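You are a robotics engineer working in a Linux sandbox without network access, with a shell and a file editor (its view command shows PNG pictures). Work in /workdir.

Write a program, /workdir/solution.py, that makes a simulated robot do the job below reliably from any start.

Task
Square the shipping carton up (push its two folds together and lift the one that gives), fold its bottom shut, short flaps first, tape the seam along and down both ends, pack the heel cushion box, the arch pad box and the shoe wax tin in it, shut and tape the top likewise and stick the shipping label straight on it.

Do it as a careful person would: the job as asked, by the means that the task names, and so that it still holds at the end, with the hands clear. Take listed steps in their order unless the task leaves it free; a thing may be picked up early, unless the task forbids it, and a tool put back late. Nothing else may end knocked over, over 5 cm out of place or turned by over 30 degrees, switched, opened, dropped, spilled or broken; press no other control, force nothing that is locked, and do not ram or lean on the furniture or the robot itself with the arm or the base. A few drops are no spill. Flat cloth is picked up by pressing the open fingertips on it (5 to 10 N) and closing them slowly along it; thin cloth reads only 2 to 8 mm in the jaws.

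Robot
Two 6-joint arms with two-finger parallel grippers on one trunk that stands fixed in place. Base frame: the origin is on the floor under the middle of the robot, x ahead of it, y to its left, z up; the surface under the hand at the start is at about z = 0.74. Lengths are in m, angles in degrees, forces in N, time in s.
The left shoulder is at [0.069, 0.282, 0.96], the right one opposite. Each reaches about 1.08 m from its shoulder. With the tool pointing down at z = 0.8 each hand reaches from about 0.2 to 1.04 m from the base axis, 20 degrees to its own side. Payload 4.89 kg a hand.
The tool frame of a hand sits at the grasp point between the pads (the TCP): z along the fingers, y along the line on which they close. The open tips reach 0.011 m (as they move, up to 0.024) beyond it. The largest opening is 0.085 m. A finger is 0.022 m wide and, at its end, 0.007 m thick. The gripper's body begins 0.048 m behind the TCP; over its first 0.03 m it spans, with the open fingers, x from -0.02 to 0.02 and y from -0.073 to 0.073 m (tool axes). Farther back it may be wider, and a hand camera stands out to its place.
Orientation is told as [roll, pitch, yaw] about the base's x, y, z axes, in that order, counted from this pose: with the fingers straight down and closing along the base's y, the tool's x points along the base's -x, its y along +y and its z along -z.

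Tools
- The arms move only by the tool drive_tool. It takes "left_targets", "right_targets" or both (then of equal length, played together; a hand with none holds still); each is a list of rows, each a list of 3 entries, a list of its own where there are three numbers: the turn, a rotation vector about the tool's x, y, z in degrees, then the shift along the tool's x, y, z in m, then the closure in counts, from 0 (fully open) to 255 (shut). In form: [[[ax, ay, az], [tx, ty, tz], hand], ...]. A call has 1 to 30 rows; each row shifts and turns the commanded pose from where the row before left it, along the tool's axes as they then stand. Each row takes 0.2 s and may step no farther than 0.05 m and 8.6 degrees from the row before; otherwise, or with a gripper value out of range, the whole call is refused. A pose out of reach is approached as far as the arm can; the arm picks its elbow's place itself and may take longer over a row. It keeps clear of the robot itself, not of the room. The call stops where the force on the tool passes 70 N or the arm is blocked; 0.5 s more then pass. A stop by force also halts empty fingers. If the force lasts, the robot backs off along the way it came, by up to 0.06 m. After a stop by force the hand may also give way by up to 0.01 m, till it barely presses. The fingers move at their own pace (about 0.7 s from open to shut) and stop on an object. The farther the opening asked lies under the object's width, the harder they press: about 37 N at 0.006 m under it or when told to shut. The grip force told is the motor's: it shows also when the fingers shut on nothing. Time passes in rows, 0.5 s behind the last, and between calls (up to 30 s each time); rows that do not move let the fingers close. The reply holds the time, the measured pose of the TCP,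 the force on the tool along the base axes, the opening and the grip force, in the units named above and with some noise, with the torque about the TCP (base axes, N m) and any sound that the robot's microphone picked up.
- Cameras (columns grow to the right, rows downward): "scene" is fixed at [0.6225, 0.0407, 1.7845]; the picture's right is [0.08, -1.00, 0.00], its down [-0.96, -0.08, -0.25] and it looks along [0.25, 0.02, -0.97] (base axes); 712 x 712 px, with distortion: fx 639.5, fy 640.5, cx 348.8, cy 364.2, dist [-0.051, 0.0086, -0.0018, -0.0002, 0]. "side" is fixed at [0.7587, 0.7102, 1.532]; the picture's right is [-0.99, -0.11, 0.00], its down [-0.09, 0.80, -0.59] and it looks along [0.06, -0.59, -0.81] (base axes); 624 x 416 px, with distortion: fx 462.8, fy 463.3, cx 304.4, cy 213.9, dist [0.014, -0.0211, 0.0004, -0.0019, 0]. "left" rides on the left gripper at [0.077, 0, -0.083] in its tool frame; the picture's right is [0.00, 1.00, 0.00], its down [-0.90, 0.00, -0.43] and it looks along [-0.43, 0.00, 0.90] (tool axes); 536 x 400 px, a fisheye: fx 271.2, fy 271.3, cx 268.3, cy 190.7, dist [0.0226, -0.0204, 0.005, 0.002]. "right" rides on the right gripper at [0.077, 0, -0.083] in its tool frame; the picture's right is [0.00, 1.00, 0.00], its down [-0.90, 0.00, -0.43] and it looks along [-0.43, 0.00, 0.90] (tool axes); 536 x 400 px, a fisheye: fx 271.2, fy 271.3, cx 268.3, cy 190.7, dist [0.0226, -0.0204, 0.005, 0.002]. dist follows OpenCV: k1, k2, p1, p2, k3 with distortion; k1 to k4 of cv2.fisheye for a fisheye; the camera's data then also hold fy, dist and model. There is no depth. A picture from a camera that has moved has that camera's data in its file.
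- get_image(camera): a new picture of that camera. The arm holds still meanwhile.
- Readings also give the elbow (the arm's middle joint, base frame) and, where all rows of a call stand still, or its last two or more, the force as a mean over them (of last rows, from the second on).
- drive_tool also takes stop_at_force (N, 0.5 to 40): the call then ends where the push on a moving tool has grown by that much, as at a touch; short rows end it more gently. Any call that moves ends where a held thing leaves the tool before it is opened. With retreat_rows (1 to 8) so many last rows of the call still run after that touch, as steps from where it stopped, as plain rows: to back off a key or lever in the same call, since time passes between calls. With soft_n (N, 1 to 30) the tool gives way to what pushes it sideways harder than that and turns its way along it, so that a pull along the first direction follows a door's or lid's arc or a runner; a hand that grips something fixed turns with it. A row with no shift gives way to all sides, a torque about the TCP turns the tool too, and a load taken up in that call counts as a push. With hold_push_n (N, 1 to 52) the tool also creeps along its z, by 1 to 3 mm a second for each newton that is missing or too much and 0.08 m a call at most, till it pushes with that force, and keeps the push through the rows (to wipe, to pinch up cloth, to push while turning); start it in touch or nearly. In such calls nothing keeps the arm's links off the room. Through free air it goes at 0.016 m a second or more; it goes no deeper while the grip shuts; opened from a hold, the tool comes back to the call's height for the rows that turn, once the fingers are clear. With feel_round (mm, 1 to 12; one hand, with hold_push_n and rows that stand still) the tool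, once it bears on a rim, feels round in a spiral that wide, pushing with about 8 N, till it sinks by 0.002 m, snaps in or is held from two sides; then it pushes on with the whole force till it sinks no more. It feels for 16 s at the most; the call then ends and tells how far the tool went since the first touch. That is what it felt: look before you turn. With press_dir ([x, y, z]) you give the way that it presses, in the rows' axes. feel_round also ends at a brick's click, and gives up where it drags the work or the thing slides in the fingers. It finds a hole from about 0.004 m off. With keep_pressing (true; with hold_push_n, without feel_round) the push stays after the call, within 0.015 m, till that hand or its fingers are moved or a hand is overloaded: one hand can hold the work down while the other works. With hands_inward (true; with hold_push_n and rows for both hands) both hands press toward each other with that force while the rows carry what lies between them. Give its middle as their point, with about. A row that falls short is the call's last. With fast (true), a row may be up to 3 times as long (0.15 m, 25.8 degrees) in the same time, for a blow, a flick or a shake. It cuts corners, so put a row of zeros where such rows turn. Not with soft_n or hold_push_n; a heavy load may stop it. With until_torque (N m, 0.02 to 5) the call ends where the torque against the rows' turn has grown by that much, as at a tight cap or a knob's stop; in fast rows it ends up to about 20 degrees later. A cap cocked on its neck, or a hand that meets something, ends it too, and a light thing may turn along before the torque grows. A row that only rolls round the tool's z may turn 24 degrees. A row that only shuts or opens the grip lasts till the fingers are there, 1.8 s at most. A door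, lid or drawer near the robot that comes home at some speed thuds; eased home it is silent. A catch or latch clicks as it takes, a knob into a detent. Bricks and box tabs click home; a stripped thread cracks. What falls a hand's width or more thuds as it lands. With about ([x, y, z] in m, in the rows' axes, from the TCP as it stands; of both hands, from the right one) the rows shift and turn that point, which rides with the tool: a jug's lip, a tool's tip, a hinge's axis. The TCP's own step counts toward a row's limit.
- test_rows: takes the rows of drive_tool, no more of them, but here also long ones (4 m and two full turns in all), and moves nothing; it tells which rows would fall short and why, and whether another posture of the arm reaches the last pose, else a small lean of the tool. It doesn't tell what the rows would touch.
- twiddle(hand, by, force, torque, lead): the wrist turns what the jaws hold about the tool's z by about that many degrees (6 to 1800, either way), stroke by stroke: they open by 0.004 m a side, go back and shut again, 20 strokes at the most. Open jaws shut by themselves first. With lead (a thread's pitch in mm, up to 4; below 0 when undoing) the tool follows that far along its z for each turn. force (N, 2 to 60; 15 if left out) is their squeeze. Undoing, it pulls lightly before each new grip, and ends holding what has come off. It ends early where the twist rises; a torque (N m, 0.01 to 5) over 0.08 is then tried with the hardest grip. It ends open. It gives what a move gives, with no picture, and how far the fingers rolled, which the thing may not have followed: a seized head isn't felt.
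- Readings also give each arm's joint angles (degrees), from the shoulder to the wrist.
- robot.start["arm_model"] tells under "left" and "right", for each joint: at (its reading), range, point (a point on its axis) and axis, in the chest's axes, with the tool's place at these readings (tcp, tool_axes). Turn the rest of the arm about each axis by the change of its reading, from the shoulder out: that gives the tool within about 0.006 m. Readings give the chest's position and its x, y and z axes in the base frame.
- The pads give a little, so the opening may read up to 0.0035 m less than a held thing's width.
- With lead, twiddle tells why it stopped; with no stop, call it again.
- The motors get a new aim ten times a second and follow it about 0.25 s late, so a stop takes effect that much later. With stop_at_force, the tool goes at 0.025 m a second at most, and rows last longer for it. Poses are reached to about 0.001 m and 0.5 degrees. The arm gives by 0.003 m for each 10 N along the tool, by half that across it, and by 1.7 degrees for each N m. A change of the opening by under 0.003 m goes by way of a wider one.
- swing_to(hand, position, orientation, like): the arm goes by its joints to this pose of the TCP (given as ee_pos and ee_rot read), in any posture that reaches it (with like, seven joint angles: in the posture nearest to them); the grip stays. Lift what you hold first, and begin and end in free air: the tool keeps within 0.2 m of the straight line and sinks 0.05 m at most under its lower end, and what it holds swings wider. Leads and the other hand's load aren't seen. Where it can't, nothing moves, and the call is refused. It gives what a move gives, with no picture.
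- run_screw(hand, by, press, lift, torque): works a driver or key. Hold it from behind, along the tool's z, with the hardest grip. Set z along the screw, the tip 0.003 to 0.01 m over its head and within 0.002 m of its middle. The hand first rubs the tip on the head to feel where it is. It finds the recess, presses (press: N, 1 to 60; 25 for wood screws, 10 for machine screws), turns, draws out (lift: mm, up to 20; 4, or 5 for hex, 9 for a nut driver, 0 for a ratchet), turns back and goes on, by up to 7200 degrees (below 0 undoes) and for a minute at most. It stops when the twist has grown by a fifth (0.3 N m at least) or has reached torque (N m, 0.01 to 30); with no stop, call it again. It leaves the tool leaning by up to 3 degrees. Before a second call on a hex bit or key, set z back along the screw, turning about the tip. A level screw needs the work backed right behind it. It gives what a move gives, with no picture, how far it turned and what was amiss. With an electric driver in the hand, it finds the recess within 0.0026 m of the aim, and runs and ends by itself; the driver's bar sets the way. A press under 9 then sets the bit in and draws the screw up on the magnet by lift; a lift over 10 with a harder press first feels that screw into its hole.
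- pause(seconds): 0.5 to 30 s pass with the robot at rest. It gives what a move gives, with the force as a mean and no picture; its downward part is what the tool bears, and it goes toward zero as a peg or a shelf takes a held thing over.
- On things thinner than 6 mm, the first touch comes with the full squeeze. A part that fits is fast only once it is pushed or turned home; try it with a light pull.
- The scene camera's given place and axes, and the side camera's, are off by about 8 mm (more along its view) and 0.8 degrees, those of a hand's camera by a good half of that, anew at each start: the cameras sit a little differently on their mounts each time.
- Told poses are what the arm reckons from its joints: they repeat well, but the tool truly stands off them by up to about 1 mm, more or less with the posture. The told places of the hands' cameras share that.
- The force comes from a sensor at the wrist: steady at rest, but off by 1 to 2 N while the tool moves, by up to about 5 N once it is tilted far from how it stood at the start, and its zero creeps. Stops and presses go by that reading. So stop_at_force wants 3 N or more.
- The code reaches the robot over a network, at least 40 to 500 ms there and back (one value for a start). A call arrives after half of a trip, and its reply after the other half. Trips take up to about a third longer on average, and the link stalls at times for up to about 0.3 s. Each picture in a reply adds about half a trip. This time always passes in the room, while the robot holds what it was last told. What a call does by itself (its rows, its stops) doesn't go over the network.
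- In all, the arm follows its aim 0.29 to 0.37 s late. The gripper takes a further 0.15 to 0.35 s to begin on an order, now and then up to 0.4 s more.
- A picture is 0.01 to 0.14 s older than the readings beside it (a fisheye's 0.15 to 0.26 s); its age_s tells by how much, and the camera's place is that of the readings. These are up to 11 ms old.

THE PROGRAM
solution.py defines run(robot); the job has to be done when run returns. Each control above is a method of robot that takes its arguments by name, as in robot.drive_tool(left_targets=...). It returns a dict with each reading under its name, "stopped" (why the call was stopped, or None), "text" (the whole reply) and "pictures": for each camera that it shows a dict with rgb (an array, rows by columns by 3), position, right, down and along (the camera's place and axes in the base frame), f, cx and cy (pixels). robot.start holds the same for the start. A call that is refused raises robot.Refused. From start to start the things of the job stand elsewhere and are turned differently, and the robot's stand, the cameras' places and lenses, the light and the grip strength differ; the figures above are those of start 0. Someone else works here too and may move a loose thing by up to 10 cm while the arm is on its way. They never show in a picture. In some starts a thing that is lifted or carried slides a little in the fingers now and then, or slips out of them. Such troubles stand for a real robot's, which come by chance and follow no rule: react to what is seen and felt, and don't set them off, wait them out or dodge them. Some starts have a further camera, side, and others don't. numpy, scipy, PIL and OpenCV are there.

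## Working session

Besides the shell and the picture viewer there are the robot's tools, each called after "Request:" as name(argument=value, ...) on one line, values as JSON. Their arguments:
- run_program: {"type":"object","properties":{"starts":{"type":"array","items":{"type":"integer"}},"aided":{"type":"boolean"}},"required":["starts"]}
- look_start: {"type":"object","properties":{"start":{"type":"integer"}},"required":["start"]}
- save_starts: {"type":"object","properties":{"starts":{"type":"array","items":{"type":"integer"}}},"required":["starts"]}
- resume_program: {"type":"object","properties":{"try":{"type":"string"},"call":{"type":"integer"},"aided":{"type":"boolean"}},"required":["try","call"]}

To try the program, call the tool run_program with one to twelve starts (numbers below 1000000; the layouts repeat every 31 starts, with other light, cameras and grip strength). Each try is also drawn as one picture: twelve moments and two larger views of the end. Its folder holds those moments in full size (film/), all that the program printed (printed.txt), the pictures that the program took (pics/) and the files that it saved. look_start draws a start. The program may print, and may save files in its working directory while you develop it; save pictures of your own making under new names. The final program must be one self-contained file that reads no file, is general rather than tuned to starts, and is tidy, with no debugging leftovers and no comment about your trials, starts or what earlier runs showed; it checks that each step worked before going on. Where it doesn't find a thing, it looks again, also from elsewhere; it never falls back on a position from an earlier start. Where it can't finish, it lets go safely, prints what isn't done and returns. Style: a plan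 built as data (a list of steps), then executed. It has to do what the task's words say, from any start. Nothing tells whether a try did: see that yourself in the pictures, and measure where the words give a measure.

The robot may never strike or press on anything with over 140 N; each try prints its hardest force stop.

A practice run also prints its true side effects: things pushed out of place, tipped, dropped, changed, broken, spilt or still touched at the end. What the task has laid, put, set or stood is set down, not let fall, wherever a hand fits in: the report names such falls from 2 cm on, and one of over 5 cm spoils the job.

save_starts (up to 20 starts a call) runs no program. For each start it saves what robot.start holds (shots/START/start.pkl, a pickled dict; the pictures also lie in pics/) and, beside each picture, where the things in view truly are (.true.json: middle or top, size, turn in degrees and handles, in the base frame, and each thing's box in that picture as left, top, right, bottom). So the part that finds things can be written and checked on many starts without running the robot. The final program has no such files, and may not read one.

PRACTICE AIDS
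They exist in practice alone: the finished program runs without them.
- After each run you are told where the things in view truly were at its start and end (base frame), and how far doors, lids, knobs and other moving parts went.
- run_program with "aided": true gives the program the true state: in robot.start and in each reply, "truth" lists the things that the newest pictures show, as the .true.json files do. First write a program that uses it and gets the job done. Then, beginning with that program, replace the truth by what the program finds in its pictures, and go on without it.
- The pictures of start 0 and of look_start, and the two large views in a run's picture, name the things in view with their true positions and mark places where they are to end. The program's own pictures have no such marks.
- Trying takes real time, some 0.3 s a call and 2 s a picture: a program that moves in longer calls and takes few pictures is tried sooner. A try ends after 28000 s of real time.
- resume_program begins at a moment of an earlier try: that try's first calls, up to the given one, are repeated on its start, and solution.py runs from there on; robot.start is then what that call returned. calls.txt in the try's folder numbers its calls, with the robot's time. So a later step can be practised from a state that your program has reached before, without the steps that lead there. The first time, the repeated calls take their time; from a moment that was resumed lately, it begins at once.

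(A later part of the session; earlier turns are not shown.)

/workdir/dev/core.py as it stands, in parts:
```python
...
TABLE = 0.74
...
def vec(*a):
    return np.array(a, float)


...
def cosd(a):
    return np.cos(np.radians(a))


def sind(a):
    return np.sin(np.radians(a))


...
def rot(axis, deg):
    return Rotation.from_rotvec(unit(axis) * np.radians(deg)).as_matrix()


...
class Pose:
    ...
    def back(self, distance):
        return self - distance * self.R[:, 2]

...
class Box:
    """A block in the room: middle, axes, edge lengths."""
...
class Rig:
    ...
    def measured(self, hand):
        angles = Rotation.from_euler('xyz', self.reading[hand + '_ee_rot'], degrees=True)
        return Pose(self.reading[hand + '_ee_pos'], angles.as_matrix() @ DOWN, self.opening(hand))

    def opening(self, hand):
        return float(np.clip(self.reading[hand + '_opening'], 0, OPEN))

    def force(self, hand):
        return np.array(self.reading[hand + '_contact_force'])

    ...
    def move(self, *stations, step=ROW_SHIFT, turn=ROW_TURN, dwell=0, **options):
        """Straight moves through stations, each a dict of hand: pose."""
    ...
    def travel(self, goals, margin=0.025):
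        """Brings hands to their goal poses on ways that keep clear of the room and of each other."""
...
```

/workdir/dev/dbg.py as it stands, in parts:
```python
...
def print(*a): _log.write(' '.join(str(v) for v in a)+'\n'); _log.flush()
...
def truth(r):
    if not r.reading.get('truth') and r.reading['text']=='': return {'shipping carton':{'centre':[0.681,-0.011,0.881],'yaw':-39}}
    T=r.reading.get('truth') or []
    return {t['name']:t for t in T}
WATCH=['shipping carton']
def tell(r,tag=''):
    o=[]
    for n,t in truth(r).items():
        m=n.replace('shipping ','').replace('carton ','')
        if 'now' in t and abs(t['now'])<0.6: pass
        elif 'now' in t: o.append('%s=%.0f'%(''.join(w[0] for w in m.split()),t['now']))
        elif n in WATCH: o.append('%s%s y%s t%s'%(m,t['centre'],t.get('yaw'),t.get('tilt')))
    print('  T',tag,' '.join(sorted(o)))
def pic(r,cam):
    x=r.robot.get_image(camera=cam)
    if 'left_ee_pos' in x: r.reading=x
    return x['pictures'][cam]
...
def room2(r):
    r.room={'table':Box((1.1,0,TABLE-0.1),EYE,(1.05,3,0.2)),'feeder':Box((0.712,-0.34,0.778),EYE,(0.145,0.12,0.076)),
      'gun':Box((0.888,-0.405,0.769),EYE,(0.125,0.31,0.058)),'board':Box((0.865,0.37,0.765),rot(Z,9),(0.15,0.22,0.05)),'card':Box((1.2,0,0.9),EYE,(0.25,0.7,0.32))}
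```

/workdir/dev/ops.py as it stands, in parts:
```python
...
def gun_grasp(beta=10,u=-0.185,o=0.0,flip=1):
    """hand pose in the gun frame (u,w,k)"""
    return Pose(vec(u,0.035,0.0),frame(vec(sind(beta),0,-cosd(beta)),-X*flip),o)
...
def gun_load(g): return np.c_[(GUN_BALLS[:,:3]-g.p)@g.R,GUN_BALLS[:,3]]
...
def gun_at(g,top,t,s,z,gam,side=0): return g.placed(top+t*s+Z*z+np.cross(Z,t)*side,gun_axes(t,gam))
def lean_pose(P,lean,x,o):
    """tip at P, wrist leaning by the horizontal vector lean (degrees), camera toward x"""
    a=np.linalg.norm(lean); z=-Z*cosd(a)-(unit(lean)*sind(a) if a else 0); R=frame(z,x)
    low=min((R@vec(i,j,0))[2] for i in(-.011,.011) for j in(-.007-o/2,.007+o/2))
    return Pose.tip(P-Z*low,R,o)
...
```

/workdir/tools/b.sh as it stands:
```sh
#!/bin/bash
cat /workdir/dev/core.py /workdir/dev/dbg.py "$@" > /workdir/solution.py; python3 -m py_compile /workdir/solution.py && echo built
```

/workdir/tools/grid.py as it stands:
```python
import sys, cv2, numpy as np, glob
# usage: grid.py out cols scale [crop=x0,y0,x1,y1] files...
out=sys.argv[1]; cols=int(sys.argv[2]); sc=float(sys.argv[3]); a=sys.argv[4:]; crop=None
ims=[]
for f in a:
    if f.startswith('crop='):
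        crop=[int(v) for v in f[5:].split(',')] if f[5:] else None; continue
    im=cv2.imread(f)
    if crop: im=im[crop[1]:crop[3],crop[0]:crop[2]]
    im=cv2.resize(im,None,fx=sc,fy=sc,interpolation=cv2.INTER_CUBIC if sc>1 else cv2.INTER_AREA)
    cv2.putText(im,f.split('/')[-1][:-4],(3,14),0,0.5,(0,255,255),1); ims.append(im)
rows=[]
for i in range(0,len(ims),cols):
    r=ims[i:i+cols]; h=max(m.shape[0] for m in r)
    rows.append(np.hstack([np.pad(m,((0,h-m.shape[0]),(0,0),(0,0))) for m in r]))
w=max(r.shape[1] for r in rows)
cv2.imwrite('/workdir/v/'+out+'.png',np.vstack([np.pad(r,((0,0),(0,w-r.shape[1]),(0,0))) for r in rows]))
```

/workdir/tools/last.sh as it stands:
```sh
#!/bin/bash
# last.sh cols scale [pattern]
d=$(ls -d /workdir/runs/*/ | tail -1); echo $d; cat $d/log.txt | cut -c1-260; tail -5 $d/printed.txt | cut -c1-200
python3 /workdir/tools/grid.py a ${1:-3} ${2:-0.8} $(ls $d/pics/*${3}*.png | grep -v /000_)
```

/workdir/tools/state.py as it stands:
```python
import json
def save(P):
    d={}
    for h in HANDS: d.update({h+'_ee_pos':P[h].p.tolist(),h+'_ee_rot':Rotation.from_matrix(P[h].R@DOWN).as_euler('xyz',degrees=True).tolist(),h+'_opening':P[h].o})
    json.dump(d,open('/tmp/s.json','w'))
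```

View /workdir/v/a.png

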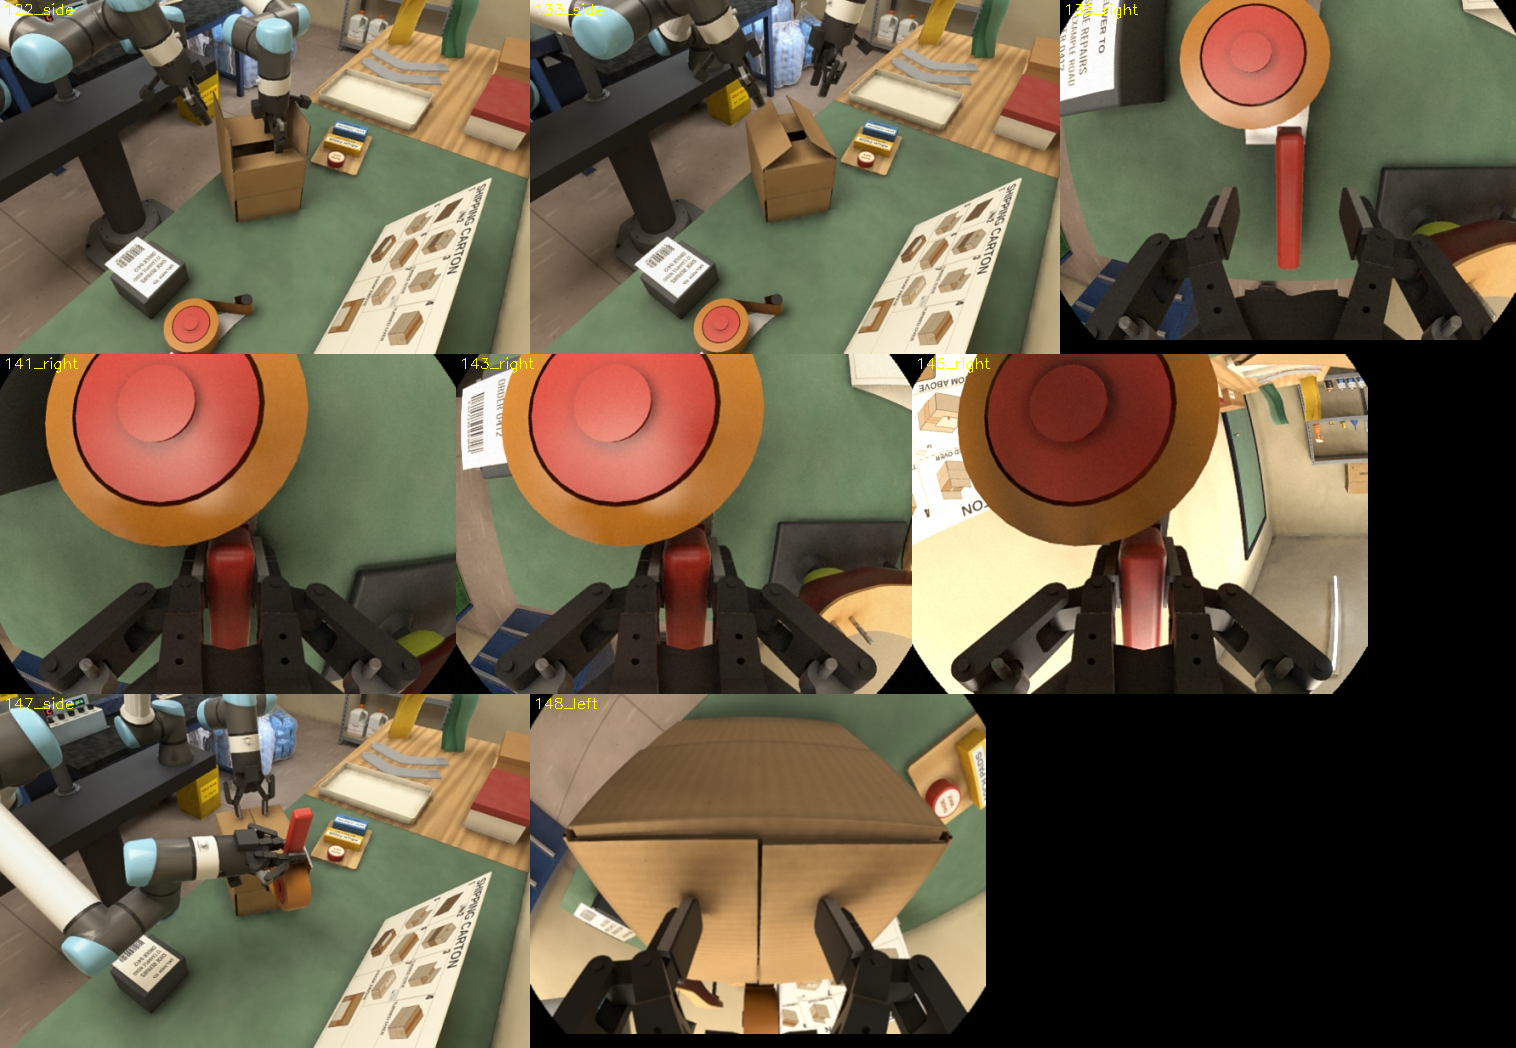

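```bash
cd /workdir; tail -3 runs/017_start2/calls.txt; cat > dev/e8.py <<'E'
@guarded
def run(r):
    room2(r); WATCH.append('red tape gun'); del r.room['gun']
    c=vec(0.739,0.0602,TABLE); Q=rot(Z,51); t=Q@Y; k=np.cross(Z,t); T=c+Z*0.195
    g=gun_grasp(10,flip=-1); r.load['right']=gun_load(g); r.aim['right'].o=0; r.aim['left'].o=0.065
    GA=lambda s,z,gam: {'right':gun_at(g,T,t,s,z,gam)}
    r.move(GA(-0.138,-0.055,105),dwell=2); F0=r.force('right'); L0=r.force('left')
    def st(tag):
        P=r.measured('right'); p=P.p-P.R@g.R.T@g.p-T; f=r.force('right')-F0; l=r.force('left')-L0
        print(tag,'t%.0f roller s%.1f z%.1f k%.1f F s%.1f z%.1f k%.1f Tk%.2f | L s%.1f z%.1f k%.1f'%(r.reading['t'],p@t*1e3,p[2]*1e3,p@k*1e3,f@t,f[2],f@k,np.array(r.reading['right_ft_torque'])@k,l@t,l[2],l@k),r.reading['stopped'] or '',[x for x in r.reading['text'].split('\n') if 'sound' in x or 'hear' in x]); tell(r); return p
    st('0')
    r.move(GA(-0.11,-0.055,105),stop_at_force=3,step=0.005); s0=st('touch')@t
    r.move(GA(s0+0.003,-0.055,105),dwell=2); st('press')
    for z in(-0.04,-0.02,-0.003):
        r.move(GA(s0+0.003,z,105),step=0.008,dwell=1); st('up')
    pic(r,'side')
    r.move(*[GA(s0+0.011-0.009*cosd(a),0.0105*sind(a),105-a/9) for a in(30,60,90)],step=0.008,dwell=1); st('corner')
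    for s in(-0.09,-0.05,-0.01):
        r.move(GA(s,0.0095,95),step=0.012,dwell=1); st('top')
    pic(r,'side'); pic(r,'scene'); pic(r,'left')
    print(list(truth(r)))
E
tools/b.sh dev/ops.py dev/e8.py
```

```text
108 245.8 s get_image
109 246.1 s get_image
110 246.4 s get_image
built
```

Request:
resume_program(try="017_start2", call=110, aided=true)

```text
start 2: the program ran to its end; ended at 265 s after 14 calls; force stops 0; side effects: order carton front bottom is still touched; order gun is still touched; picture: runs/018_start2/film.png
truly, at the start (base frame, m): shipping carton middle [0.788, 0.07, 0.742], turned -90.0 degrees; heel cushion box middle [0.853, 0.449, 0.767], turned -171.0 degrees; shipping carton inside top [0.743, 0.07, 0.833], turned -90.0 degrees; arch pad box middle [0.865, 0.37, 0.764], turned -171.0 degrees; shoe wax tin middle [0.877, 0.292, 0.761], turned -171.0 degrees; shipping label middle [0.709, -0.34, 0.815], turned -90.0 degrees; shipping carton back bottom flap middle [0.692, -0.11, 0.752], turned to 0.0 degrees (shut 90.0, open 0.0); shipping carton right bottom flap middle [0.696, -0.13, 0.745], turned to -0.0 degrees (shut 90.0, open 0.0); shipping carton back wall middle [0.788, -0.11, 0.752], turned to 178.0 degrees (shut 90.0, open 0.0); shipping carton right wall middle [0.788, -0.13, 0.745], turned to 2.0 degrees (shut 90.0, open 0.0); label feeder middle [0.723, -0.34, 0.777], turned -90.0 degrees; shipping carton back top flap middle [0.884, -0.11, 0.752], turned to 0.0 degrees (shut 90.0, open 0.0); shipping carton right top flap middle [0.88, -0.13, 0.745], turned to -0.0 degrees (shut 90.0, open 0.0); shipping carton front bottom flap middle [0.692, 0.07, 0.742], turned to 0.0 degrees (shut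 90.0, open 0.0); shipping carton left bottom flap middle [0.696, 0.09, 0.749], turned to 0.0 degrees (shut 90.0, open 0.0); shipping carton left wall middle [0.788, 0.09, 0.749], turned to 2.0 degrees (shut 90.0, open 0.0)
truly, at the end (base frame, m): shipping carton middle [0.675, -0.007, 0.881], turned -39.0 degrees; heel cushion box middle [0.853, 0.449, 0.767], turned -171.0 degrees; shipping carton inside top [0.732, 0.065, 0.926], turned -39.0 degrees; arch pad box middle [0.865, 0.37, 0.764], turned -171.0 degrees; shoe wax tin middle [0.877, 0.292, 0.761], turned -171.0 degrees; shipping label middle [0.709, -0.34, 0.815], turned -90.0 degrees; shipping carton left bottom flap middle [0.681, 0.107, 0.928], turned to 89.7 degrees (shut 90.0, open 0.0); red tape gun middle [0.799, 0.016, 1.082], turned 144.0 degrees; shipping carton back bottom flap middle [0.761, 0.101, 0.932], turned to 89.8 degrees (shut 90.0, open 0.0); shipping carton front bottom flap middle [0.704, 0.029, 0.932], turned to 89.7 degrees (shut 90.0, open 0.0); shipping carton left wall middle [0.645, 0.135, 0.881], turned to 90.0 degrees (shut 90.0, open 0.0); shipping carton right bottom flap middle [0.784, 0.023, 0.928], turned to 89.7 degrees (shut 90.0, open 0.0); shipping carton back wall middle [0.79, 0.137, 0.881], turned to 90.0 degrees (shut 90.0, open 0.0); shipping carton left top flap middle [0.645, 0.135, 0.789], turned to -0.0 degrees (shut 90.0, open 0.0); shipping carton right wall middle [0.82, -0.005, 0.881], turned to 90.0 degrees (shut 90.0, open 0.0); shipping carton back top flap middle [0.79, 0.136, 0.785], turned to 0.8 degrees (shut 90.0, open 0.0)
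truly, parts that move: shipping carton back bottom flap turns from 90 (shut) to 0 (open) degrees: 0 at the start, 0 to 89.8 on the way, 89.8 at the end; shipping carton right bottom flap turns from 90 (shut) to 0 (open) degrees: -0 at the start, -0 to 110.4 on the way, 89.7 at the end; shipping carton back wall turns from 90 (shut) to 0 (open) degrees: 178 at the start, 90 to 178 on the way, 90 at the end; shipping carton right wall turns from 90 (shut) to 0 (open) degrees: 2 at the start, 2 to 90 on the way, 90 at the end; shipping carton back top flap turns from 90 (shut) to 0 (open) degrees: 0 at the start, 0 to 1.8 on the way, 0.8 at the end; shipping carton right top flap turns from 90 (shut) to 0 (open) degrees: -0 at the start, -0 to -0 on the way, -0 at the end; shipping carton front bottom flap turns from 90 (shut) to 0 (open) degrees: 0 at the start, 0 to 89.9 on the way, 89.7 at the end; shipping carton left bottom flap turns from 90 (shut) to 0 (open) degrees: 0 at the start, 0 to 111.5 on the way, 89.7 at the end
```

```bash
cd /workdir; stat -c %y solution.py; tools/last.sh 3 0.85
```

```text
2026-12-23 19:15:37.182593166 +0000
/workdir/runs/018_start2/
0 t248 roller s-139.2 z-55.7 k0.0 F s0.0 z0.0 k0.0 Tk-0.03 | L s0.0 z0.0 k0.0  []
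  T  bbf=89 bw=90 carton[0.681, -0.011, 0.881] y-39.0 t90 fbf=90 ftf=1 lbf=90 lw=90 rbf=90 red tape gun[0.916, -0.079, 1.003] y142.0 t90 rw=90
touch t250 roller s-123.2 z-56.0 k0.3 F s0.9 z0.3 k-0.6 Tk0.21 | L s3.7 z-1.5 k0.3 stopped in row 6 (right hand): the force on the tool changed by as much as was asked; the commanded pose now lies on the row's line, as far along as the tool got []
  T  bbf=86 bw=90 carton[0.68, -0.011, 0.881] y-39.0 t90 fbf=87 ftf=1 lbf=90 lw=90 rbf=90 red tape gun[0.903, -0.068, 1.004] y142.0 t90 rw=90
press t251 roller s-123.0 z-56.4 k0.1 F s-2.4 z-0.1 k-0.8 Tk0.67 | L s3.7 z-1.2 k0.5  []
  T  bbf=86 bw=90 carton[0.68, -0.011, 0.881] y-39.0 t90 fbf=87 ftf=1 lbf=90 lw=90 rbf=90 red tape gun[0.903, -0.07, 1.003] y142.0 t90 rw=90
up t253 roller s-122.8 z-41.0 k-0.0 F s-1.8 z-0.5 k0.2 Tk0.70 | L s3.9 z-0.9 k0.4  []
  T  bbf=86 bw=90 carton[0.68, -0.011, 0.881] y-39.0 t90 fbf=87 ftf=1 lbf=90 lw=90 rbf=90 red tape gun[0.903, -0.07, 1.018] y142.0 t90 rw=90
up t254 roller s-123.1 z-21.4 k-0.4 F s-2.4 z-0.5 k-1.3 Tk0.56 | L s3.8 z-0.9 k0.5  []
  T  bbf=86 bw=90 carton[0.68, -0.011, 0.881] y-39.0 t90 fbf=87 ftf=1 lbf=90 lw=90 rbf=90 red tape gun[0.904, -0.07, 1.037] y142.0 t90 rw=90
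up t256 roller s-122.9 z-5.0 k-0.8 F s-2.5 z-1.2 k-0.6 Tk0.59 | L s4.2 z-0.9 k0.3  []
  T  bbf=86 bw=90 carton[0.68, -0.011, 0.881] y-39.0 t90 fbf=87 ftf=1 lbf=90 lw=90 rbf=90 red tape gun[0.904, -0.069, 1.054] y142.0 t90 rw=90
corner t259 roller s-114.1 z10.5 k0.1 F s-3.4 z1.3 k-0.7 Tk0.32 | L s2.6 z-1.6 k0.9  []
  T  bbf=87 bw=90 carton[0.68, -0.011, 0.881] y-39.0 t90 fbf=87 ftf=1 lbf=90 lw=90 rbf=90 red tape gun[0.88, -0.05, 1.082] y144.0 t90 rw=90
top t260 roller s-87.9 z12.1 k0.0 F s0.6 z5.3 k-0.8 Tk-0.18 | L s1.2 z-5.3 k-1.1  ['heard: rip']
  T  bbf=89 btf=1 bw=90 carton[0.675, -0.007, 0.881] y-39.0 t90 fbf=89 lbf=90 lw=90 rbf=90 red tape gun[0.862, -0.035, 1.082] y144.0 t90 rw=90
top t262 roller s-47.7 z11.4 k-0.3 F s-0.1 z5.3 k-0.7 Tk-0.19 | L s1.2 z-6.1 k-0.2  ['heard: rip']
  T  bbf=90 btf=1 bw=90 carton[0.675, -0.007, 0.881] y-39.0 t90 fbf=90 lbf=90 lw=90 rbf=90 red tape gun[0.83, -0.009, 1.082] y144.0 t90 rw=90
top t264 roller s-7.3 z11.3 k-1.0 F s0.9 z5.4 k0.1 Tk-0.28 | L s1.4 z-6.2 k-0.1  ['heard: rip, rip']
  T  bbf=90 btf=1 bw=90 carton[0.675, -0.007, 0.881] y-39.0 t90 fbf=90 lbf=90 lw=90 rbf=90 red tape gun[0.799, 0.017, 1.082] y144.0 t90 rw=90
['shipping carton', 'heel cushion box', 'shipping carton inside', 'arch pad box', 'shoe wax tin', 'shipping label', 'shipping carton left bottom flap', 'red tape gun', 'shipping carton back bottom flap', 'shipping carton front bottom flap', 'shipping carton le
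```

View /workdir/v/a.png

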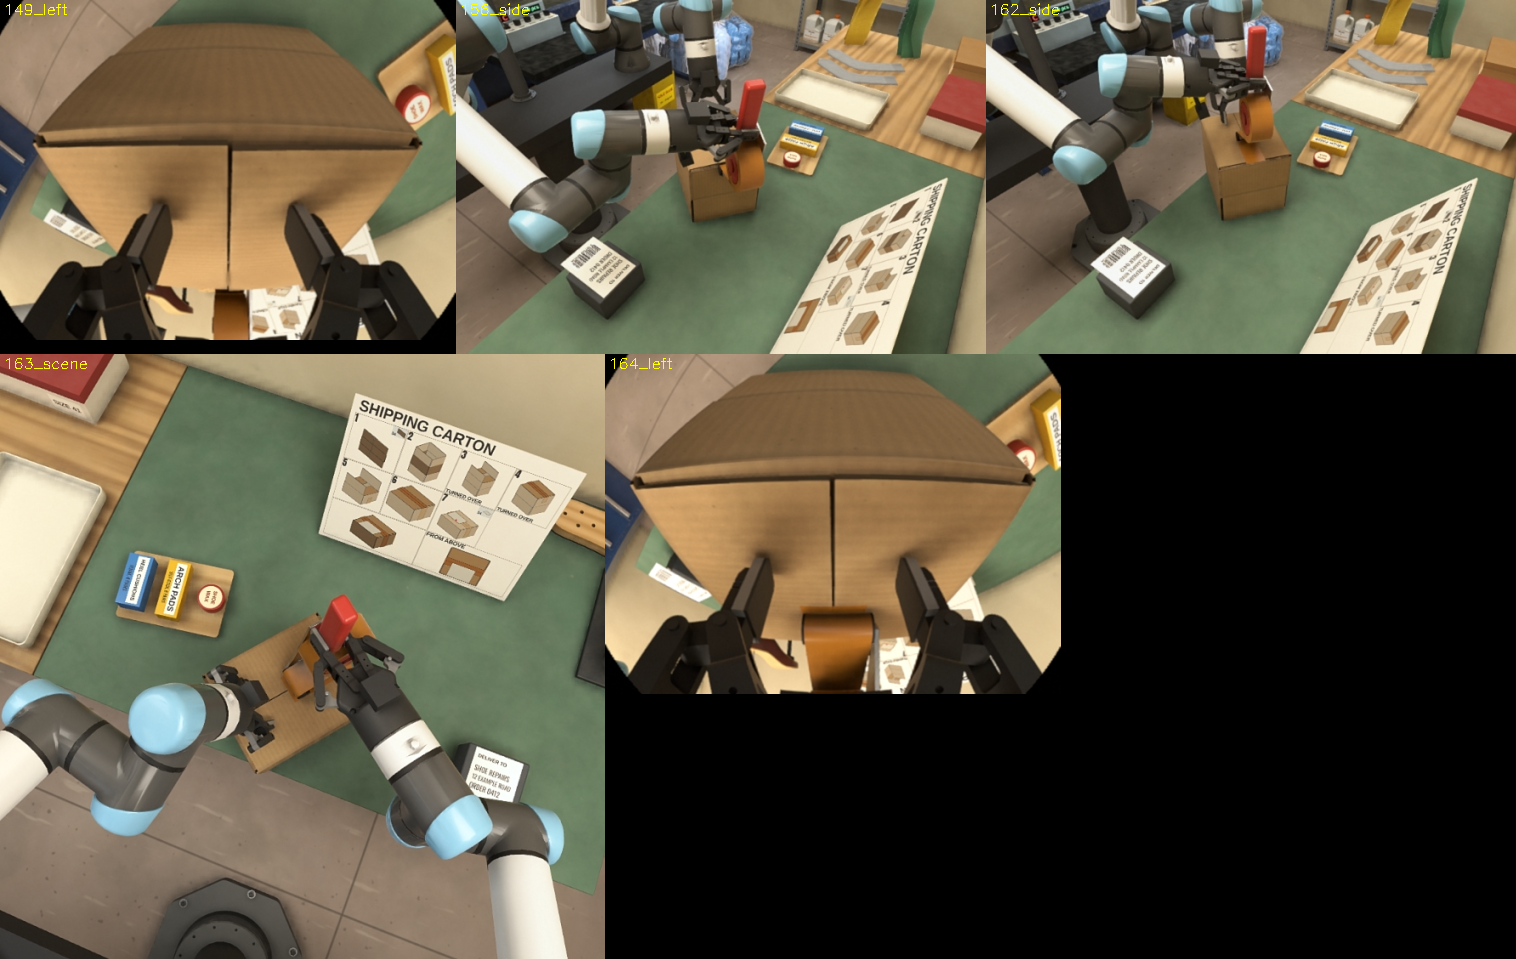

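```bash
cd /workdir; d=runs/018_start2/pics; python3 tools/grid.py a 2 3.2 crop=200,80,420,280 $d/156_side.png $d/162_side.png crop=170,230,370,400 $d/164_left.png crop=270,280,470,450 $d/163_scene.png
```

```text
(no output)
```

View /workdir/v/a.png

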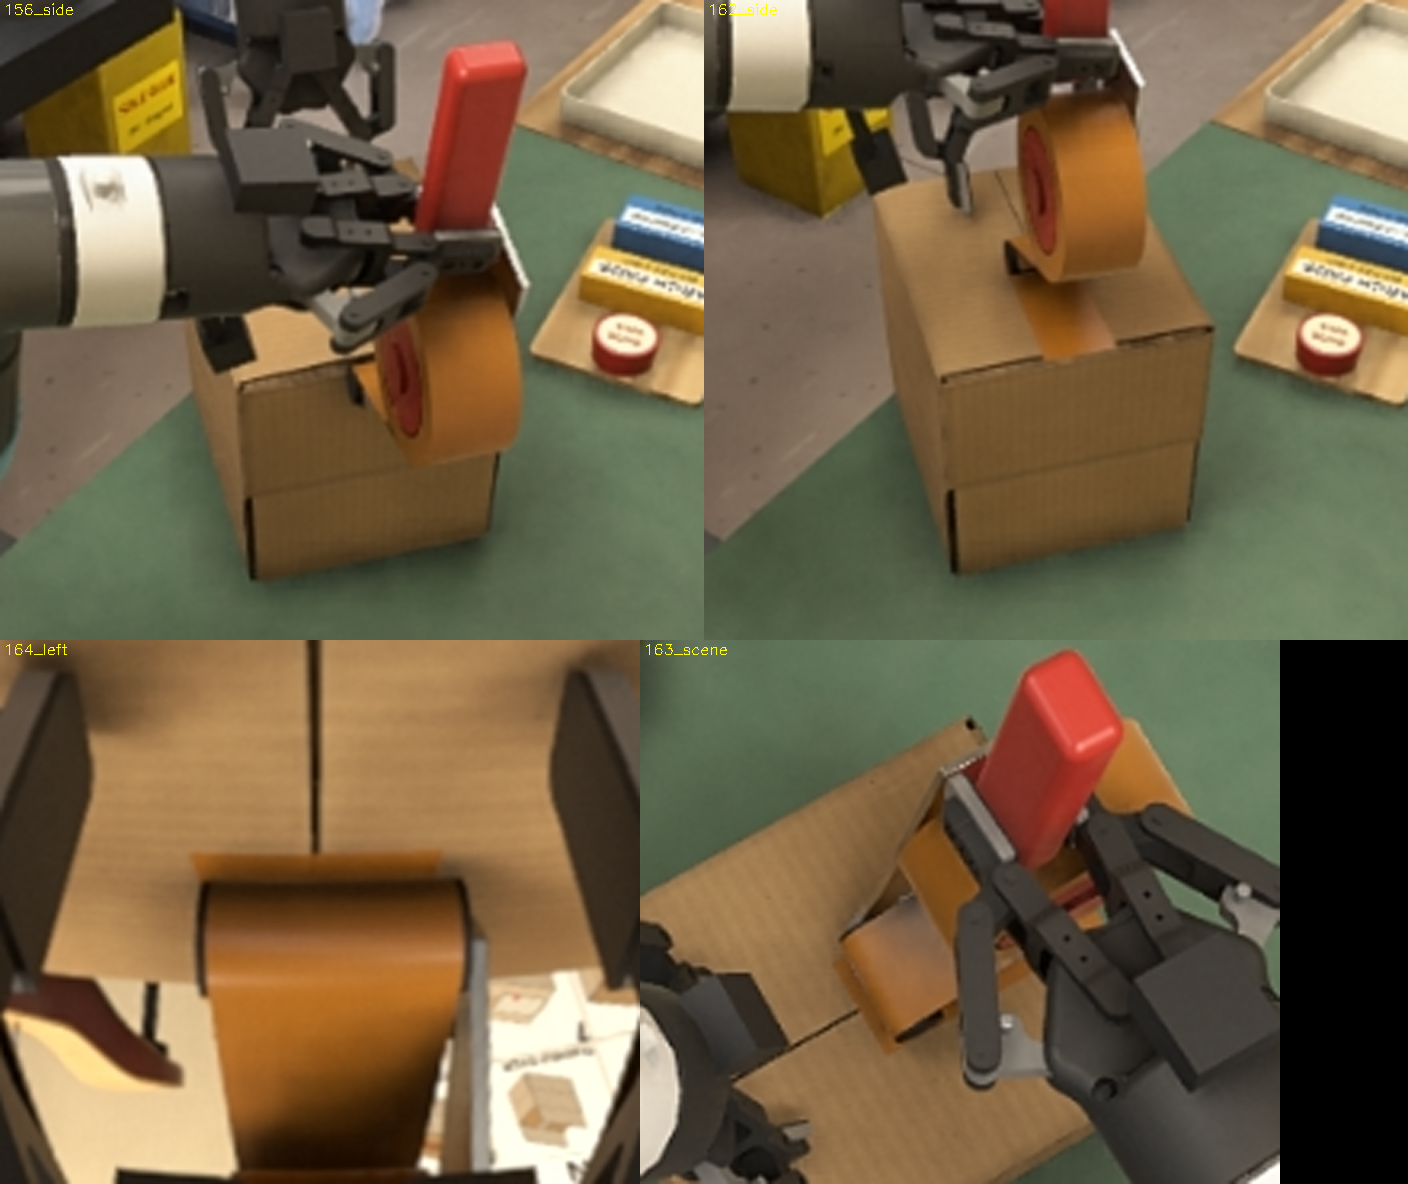

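```bash
cd /workdir; cat > dev/tp.py <<'E'
class TP:
    def __init__(s,r,c,psi,top):
        s.r=r; s.t=rot(Z,psi)@Y; s.k=np.cross(Z,s.t); s.T=c+Z*top; s.g=gun_grasp(10,flip=-1); r.load['right']=gun_load(s.g); r.aim['right'].o=0; s.F0=s.L0=np.zeros(3)
    def GA(s,a,z,gam): return {'right':gun_at(s.g,s.T,s.t,a,z,gam)}
    def zero(s): s.F0=s.r.force('right')
    def st(s,tag):
        r,t,k,g=s.r,s.t,s.k,s.g
        P=r.measured('right'); p=P.p-P.R@g.R.T@g.p-s.T; f=r.force('right')-s.F0; l=r.force('left')-s.L0
        s.heard=' '.join(x for x in r.reading['text'].split('\n') if 'sound' in x or 'hear' in x)
        tr=truth(r); cc=tr['shipping carton']; gg=tr.get('red tape gun'); d=''
        if gg: d=(g.R@P.R.T@(np.array(gg['centre'])-P.p)+g.p)*1e3; d='gun %.0f %.0f %.0f'%tuple(d)
        print(tag,'t%.0f roller s%.1f z%.1f k%.1f F s%.1f z%.1f k%.1f Tk%.2f o%.1f | L s%.1f z%.1f k%.1f'%(r.reading['t'],p@t*1e3,p[2]*1e3,p@k*1e3,f@t,f[2],f@k,np.array(r.reading['right_ft_torque'])@k,r.opening('right')*1e3,l@t,l[2],l@k),(r.reading['stopped'] or '')[:20],s.heard,'|',d,cc['centre'],cc['yaw'],cc['tilt'],[round(v['now']) for n,v in tr.items() if 'now' in v and ('front bottom' in n or 'back bottom' in n)]); return p
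E
cat > dev/e8.py <<'E'
@guarded
def run(r):
    room2(r); del r.room['gun']
    p=TP(r,vec(0.739,0.0602,TABLE),51,0.195); GA,st,t,k,T=p.GA,p.st,p.t,p.k,p.T; r.aim['left'].o=0.065
    r.move({'left':r.aim['left']-Z*0.003},dwell=2); st('L')
    for gam,pen in((135,0.0025),(105,0.007),(135,0.007)):
        r.move(GA(-0.138,-0.06,gam),dwell=2); p.zero()
        r.move(GA(-0.11,-0.06,gam),stop_at_force=3,step=0.005); s0=st('touch')@t
        r.move(GA(s0+pen,-0.06,gam),dwell=2); st('press')
        r.move(GA(s0+pen,-0.025,gam),step=0.008,dwell=1); st('up')
        if 'rip' in p.heard: break
        r.move(GA(-0.138,-0.025,gam))
    else: return
    r.move(GA(s0+pen,-0.002,gam),step=0.008,dwell=1); st('up')
    r.move(*[GA(s0+0.011-0.010*cosd(a),0.0115*sind(a),gam+(100-gam)*a/90) for a in(30,60,90)],step=0.008,dwell=1); st('corner')
    for s,gam in((-0.09,90),(-0.05,80),(-0.02,75)):
        r.move(GA(s,0.009,gam),step=0.012,dwell=1); st('top')
    pic(r,'side')
    r.room['carton']=Box(T-Z*0.098,rot(Z,51),(0.19,0.23,0.196))
    H=lambda z: lean_pose(T-k*0.065+t*0.0+Z*z,-k*8,-k,0.0)
    r.move({'left':r.aim['left'].back(0.04)+t*0.02}); st('off')
    r.travel({'left':H(0.03)},margin=0.012); r.move({'left':H(-0.02)},stop_at_force=10,step=0.005); st('h2'); r.move({'left':r.aim['left']-Z*0.002},dwell=2); st('h2')
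    for s,gam in((0.03,60),(0.08,45),(0.108,32)):
        r.move(GA(s,0.006,gam),step=0.012,dwell=1); st('top')
    r.move(*[GA(0.112+0.008*sind(a),0.007*cosd(a)-0.002,30) for a in(30,60,90)],step=0.008,dwell=1); st('corner')
    for z in(-0.02,-0.05):
        r.move(GA(0.12,z,30),step=0.008,dwell=1); st('down')
    pic(r,'scene')
    for gam in(40,48,56,64,72):
        r.move(GA(0.12,-0.05,gam),turn=4,dwell=1); st('cut%d'%gam)
        if p.heard: break
    r.move(GA(0.16,-0.05,gam),step=0.008,dwell=1); st('away'); pic(r,'scene'); pic(r,'side')
E
tools/b.sh dev/ops.py dev/tp.py dev/e8.py
python3 - <<'E'
for f in('dev/core.py','dev/ops.py','tools/state.py'): exec(open(f).read())
t=rot(Z,51)@Y; T=vec(0.739,0.0602,0.935)
save({'left':lean_pose(T+t*0.06-Z*0.005,t*20,t,0.065),'right':gun_at(gun_grasp(10,flip=-1),T,t,-0.15,-0.055,105)})
E
sed -i "s/'yaw':-39}}/'yaw':-39,'tilt':0}}/" dev/dbg.py; sed "s/if 'rip' in p.heard/if 1/; s/s0=st('touch')@t/s0=-0.123/" dev/e8.py > /tmp/e8.py; tools/b.sh dev/ops.py dev/tp.py /tmp/e8.py; python3 tools/dry.py /tmp/s.json | grep "!!\|FAIL\|calls\|Error"; tools/b.sh dev/ops.py dev/tp.py dev/e8.py
```

```text
built
built
   !! call 11 run line 471 {'l-carton': 0.0119}
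   !! call 13 run line 472 {'l-carton': -0.0195}
   !! call 14 run line 472 {'l-carton': -0.0215}
   !! call 15 run line 474 {'r-carton': -0.0054, 'arms': -0.0137}
   !! call 16 run line 474 {'arms': -0.003, 'r-carton': -0.0064}
   !! call 17 run line 474 {'r-carton': -0.0059}
   !! call 18 run line 475 {'r-carton': -0.0068}
   !! call 19 run line 477 {'r-carton': -0.006}
   !! call 20 run line 477 {'r-carton': -0.006}
   !! call 21 run line 480 {'r-carton': -0.0064}
   !! call 22 run line 480 {'r-carton': -0.0091}
   !! call 23 run line 480 {'r-carton': -0.0136}
   !! call 24 run line 480 {'r-carton': -0.0189}
   !! call 25 run line 480 {'r-carton': -0.0229}
   !! call 26 run line 482 {'r-carton': -0.017}
calls 26 sim 52 cpu 0.3
built
```

```bash
cd /workdir; python3 - <<'E'
s=open('dev/e8.py').read()
a="""    for s,gam in((0.03,60),(0.08,45),(0.108,32)):
        r.move(GA(s,0.006,gam),step=0.012,dwell=1); st('top')
"""
s=s.replace(a,"    r.move(GA(0.108,0.006,32),step=0.012)\n")
s=s.replace("""st('off')
""","""st('off')
    r.travel({'left':lean_pose(T-k*0.17+t*0.12+Z*0.1,-k*8,-k,0.0)})
    for s,gam in((0.03,55),(0.08,34)):
        r.move(GA(s,0.007,gam),step=0.012,dwell=1); st('top')
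""")
open('dev/e8.py','w').write(s)
E
sed "s/if 'rip' in p.heard/if 1/; s/s0=st('touch')@t/s0=-0.123/" dev/e8.py > /tmp/e8.py; tools/b.sh dev/ops.py dev/tp.py /tmp/e8.py; python3 tools/dry.py /tmp/s.json | grep "arms\|FAIL\|calls\|Error\|limit"; tools/b.sh dev/ops.py dev/tp.py dev/e8.py
```

```text
built
calls 27 sim 54 cpu 0.3
built
```

Request:
resume_program(try="017_start2", call=110, aided=true)

```text
start 2: the program ran to its end; ended at 304 s after 32 calls; force stops 0; side effects: order carton back bottom is still touched; order gun is still touched; picture: runs/019_start2/film.png
truly, at the start (base frame, m): shipping carton middle [0.788, 0.07, 0.742], turned -90.0 degrees; heel cushion box middle [0.853, 0.449, 0.767], turned -171.0 degrees; shipping carton inside top [0.743, 0.07, 0.833], turned -90.0 degrees; arch pad box middle [0.865, 0.37, 0.764], turned -171.0 degrees; shoe wax tin middle [0.877, 0.292, 0.761], turned -171.0 degrees; shipping label middle [0.709, -0.34, 0.815], turned -90.0 degrees; shipping carton back bottom flap middle [0.692, -0.11, 0.752], turned to 0.0 degrees (shut 90.0, open 0.0); shipping carton right bottom flap middle [0.696, -0.13, 0.745], turned to -0.0 degrees (shut 90.0, open 0.0); shipping carton back wall middle [0.788, -0.11, 0.752], turned to 178.0 degrees (shut 90.0, open 0.0); shipping carton right wall middle [0.788, -0.13, 0.745], turned to 2.0 degrees (shut 90.0, open 0.0); label feeder middle [0.723, -0.34, 0.777], turned -90.0 degrees; shipping carton back top flap middle [0.884, -0.11, 0.752], turned to 0.0 degrees (shut 90.0, open 0.0); shipping carton right top flap middle [0.88, -0.13, 0.745], turned to -0.0 degrees (shut 90.0, open 0.0); shipping carton front bottom flap middle [0.692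, 0.07, 0.742], turned to 0.0 degrees (shut 90.0, open 0.0); shipping carton left bottom flap middle [0.696, 0.09, 0.749], turned to 0.0 degrees (shut 90.0, open 0.0); shipping carton left wall middle [0.788, 0.09, 0.749], turned to 2.0 degrees (shut 90.0, open 0.0)
truly, at the end (base frame, m): shipping carton middle [0.66, 0.007, 0.881], turned -37.0 degrees; heel cushion box middle [0.853, 0.449, 0.767], turned -171.0 degrees; shipping carton inside top [0.715, 0.08, 0.926], turned -37.0 degrees; arch pad box middle [0.865, 0.37, 0.764], turned -171.0 degrees; shoe wax tin middle [0.877, 0.292, 0.761], turned -171.0 degrees; shipping label middle [0.709, -0.34, 0.815], turned -90.0 degrees; shipping carton back bottom flap middle [0.743, 0.117, 0.933], turned to 88.6 degrees (shut 90.0, open 0.0); red tape gun middle [0.561, 0.21, 1.042], turned -40.0 degrees; shipping carton right bottom flap middle [0.768, 0.041, 0.928], turned to 89.7 degrees (shut 90.0, open 0.0); shipping carton back wall middle [0.771, 0.154, 0.881], turned to 90.2 degrees (shut 90.0, open 0.0); shipping carton front bottom flap middle [0.687, 0.043, 0.933], turned to 88.3 degrees (shut 90.0, open 0.0); shipping carton left bottom flap middle [0.662, 0.12, 0.928], turned to 89.7 degrees (shut 90.0, open 0.0); shipping carton right wall middle [0.805, 0.013, 0.881], turned to 89.8 degrees (shut 90.0, open 0.0); shipping carton left wall middle [0.626, 0.147, 0.881], turned to 89.8 degrees (shut 90.0, open 0.0); shipping carton back top flap middle [0.77, 0.153, 0.785], turned to 0.8 degrees (shut 90.0, open 0.0); shipping carton right top flap middle [0.805, 0.013, 0.789], turned to -0.0 degrees (shut 90.0, open 0.0)
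truly, parts that move: shipping carton back bottom flap turns from 90 (shut) to 0 (open) degrees: 0 at the start, 0 to 90 on the way, 88.6 at the end; shipping carton right bottom flap turns from 90 (shut) to 0 (open) degrees: -0 at the start, -0 to 89.8 on the way, 89.7 at the end; shipping carton back wall turns from 90 (shut) to 0 (open) degrees: 178 at the start, 90.2 to 178 on the way, 90.2 at the end; shipping carton right wall turns from 90 (shut) to 0 (open) degrees: 2 at the start, 2 to 89.8 on the way, 89.8 at the end; shipping carton back top flap turns from 90 (shut) to 0 (open) degrees: 0 at the start, 0 to 1.2 on the way, 0.8 at the end; shipping carton right top flap turns from 90 (shut) to 0 (open) degrees: -0 at the start, -0 to -0 on the way, -0 at the end; shipping carton front bottom flap turns from 90 (shut) to 0 (open) degrees: 0 at the start, 0 to 90 on the way, 88.3 at the end; shipping carton left bottom flap turns from 90 (shut) to 0 (open) degrees: 0 at the start, 0 to 89.8 on the way, 89.7 at the end
```

```bash
cd /workdir; stat -c %y solution.py; tools/last.sh 3 0.85
```

```text
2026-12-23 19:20:31.242605569 +0000
/workdir/runs/019_start2/
L t248 roller s-150.2 z-52.9 k0.5 F s1.9 z-6.2 k0.5 Tk0.00 o21.9 | L s-1.2 z11.0 k1.5   | gun -142 53 -3 [0.681, -0.011, 0.881] -39.0 90 [90, 90]
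touch t252 roller s-124.1 z-60.9 k0.2 F s-0.9 z0.1 k0.6 Tk0.09 o21.9 | L s2.4 z7.2 k1.3 stopped in row 6 (ri  | gun -142 52 -3 [0.681, -0.01, 0.881] -39.0 90 [88, 88]
press t253 roller s-123.6 z-61.8 k-0.4 F s-3.8 z1.2 k1.3 Tk0.48 o21.9 | L s2.3 z7.9 k1.5   | gun -142 53 -3 [0.681, -0.01, 0.881] -39.0 90 [88, 88]
up t255 roller s-123.6 z-26.4 k0.0 F s-3.3 z-0.6 k-0.0 Tk0.41 o21.9 | L s2.4 z7.5 k1.2   | gun -142 53 -3 [0.681, -0.01, 0.881] -39.0 90 [88, 88]
touch t260 roller s-122.8 z-60.0 k1.3 F s-1.3 z-0.8 k0.1 Tk0.31 o21.9 | L s-0.1 z7.3 k1.1 stopped in row 6 (ri  | gun -142 52 -3 [0.681, -0.01, 0.881] -39.0 90 [86, 86]
press t262 roller s-120.9 z-61.7 k-0.9 F s-5.9 z1.2 k-0.3 Tk1.01 o21.9 | L s2.2 z7.3 k1.1   | gun -142 53 -2 [0.681, -0.01, 0.881] -39.0 90 [86, 85]
up t264 roller s-120.5 z-26.7 k-0.5 F s-4.1 z-0.1 k0.3 Tk0.86 o22.4 | L s2.2 z7.4 k1.3  heard: rip | gun -142 53 -3 [0.681, -0.009, 0.882] -39.0 90 [86, 85]
up t266 roller s-120.0 z-3.4 k-0.1 F s-4.5 z-0.4 k-0.2 Tk0.83 o22.4 | L s2.1 z7.2 k1.3  heard: rip | gun -142 53 -3 [0.681, -0.009, 0.882] -39.0 90 [86, 85]
corner t268 roller s-113.2 z12.4 k-0.9 F s-2.2 z0.6 k-0.4 Tk0.32 o21.9 | L s0.5 z6.5 k1.7   | gun -142 53 -3 [0.681, -0.01, 0.881] -39.0 90 [86, 86]
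top t270 roller s-93.6 z11.4 k-0.1 F s-3.6 z3.7 k0.0 Tk0.61 o21.9 | L s1.0 z4.3 k1.3  heard: rip | gun -142 52 -3 [0.67, -0.001, 0.881] -37.0 90 [87, 87]
top t273 roller s-48.4 z12.9 k-1.2 F s-0.9 z6.8 k-0.5 Tk0.04 o21.9 | L s-0.5 z1.9 k1.5  heard: rip | gun -142 52 -2 [0.66, 0.007, 0.881] -37.0 90 [88, 88]
top t274 roller s-19.3 z12.4 k-0.4 F s-0.9 z7.2 k-1.0 Tk0.17 o21.9 | L s-0.5 z2.6 k1.9  heard: rip | gun -142 53 -3 [0.66, 0.007, 0.881] -37.0 90 [88, 88]
off t276 roller s-18.4 z12.5 k-0.5 F s-0.7 z4.6 k-0.3 Tk0.06 o21.9 | L s-0.4 z2.0 k1.4   | gun -142 53 -3 [0.66, 0.007, 0.881] -37.0 90 [88, 88]
top t283 roller s30.3 z11.3 k0.1 F s-0.8 z5.0 k0.5 Tk0.30 o21.9 | L s0.4 z1.1 k0.7  heard: rip | gun -142 52 -2 [0.66, 0.007, 0.881] -37.0 90 [88, 88]
top t286 roller s81.3 z10.4 k-1.2 F s0.2 z1.5 k-0.7 Tk0.17 o21.9 | L s0.2 z1.1 k0.4  heard: rip | gun -142 53 -3 [0.66, 0.007, 0.881] -37.0 90 [88, 88]
h2 t291 roller s81.3 z10.4 k-1.3 F s0.8 z2.5 k-0.2 Tk0.17 o21.9 | L s-0.2 z2.6 k-0.3 stopped in row 10 (l  | gun -142 53 -3 [0.661, 0.007, 0.881] -37.0 90 [88, 88]
h2 t292 roller s81.3 z10.4 k-1.5 F s0.7 z1.9 k-0.9 Tk0.17 o21.9 | L s0.6 z5.2 k0.5   | gun -142 53 -3 [0.661, 0.007, 0.881] -37.0 90 [88, 88]
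corner t296 roller s118.3 z8.1 k-1.7 F s0.2 z8.8 k-0.7 Tk1.16 o22.4 | L s0.3 z5.0 k-0.1   | gun -143 53 -3 [0.661, 0.007, 0.881] -37.0 90 [88, 88]
down t297 roller s117.6 z-5.9 k-2.7 F s1.5 z13.6 k-0.3 Tk1.56 o24.3 | L s0.3 z5.3 k-0.1   | gun -145 57 -3 [0.66, 0.007, 0.881] -37.0 90 [88, 88]
down t299 roller s116.6 z-34.2 k-4.4 F s1.8 z13.9 k-1.3 Tk1.98 o29.2 | L s0.5 z5.1 k0.9  heard: rip | gun -148 63 -2 [0.66, 0.007, 0.881] -37.0 90 [88, 88]
cut40 t301 roller s114.8 z-33.3 k-3.4 F s1.9 z16.2 k-0.5 Tk2.11 o30.0 | L s-0.2 z5.1 k0.7  heard: rip | gun -149 64 -3 [0.66, 0.007, 0.881] -37.0 90 [88, 88]
away t303 roller s153.1 z-34.6 k-2.5 F s-1.4 z14.0 k-0.7 Tk2.11 o30.5 | L s0.2 z5.5 k0.9  heard: rip | gun -150 65 -3 [0.66, 0.007, 0.881] -37.0 90 [89, 88]
```

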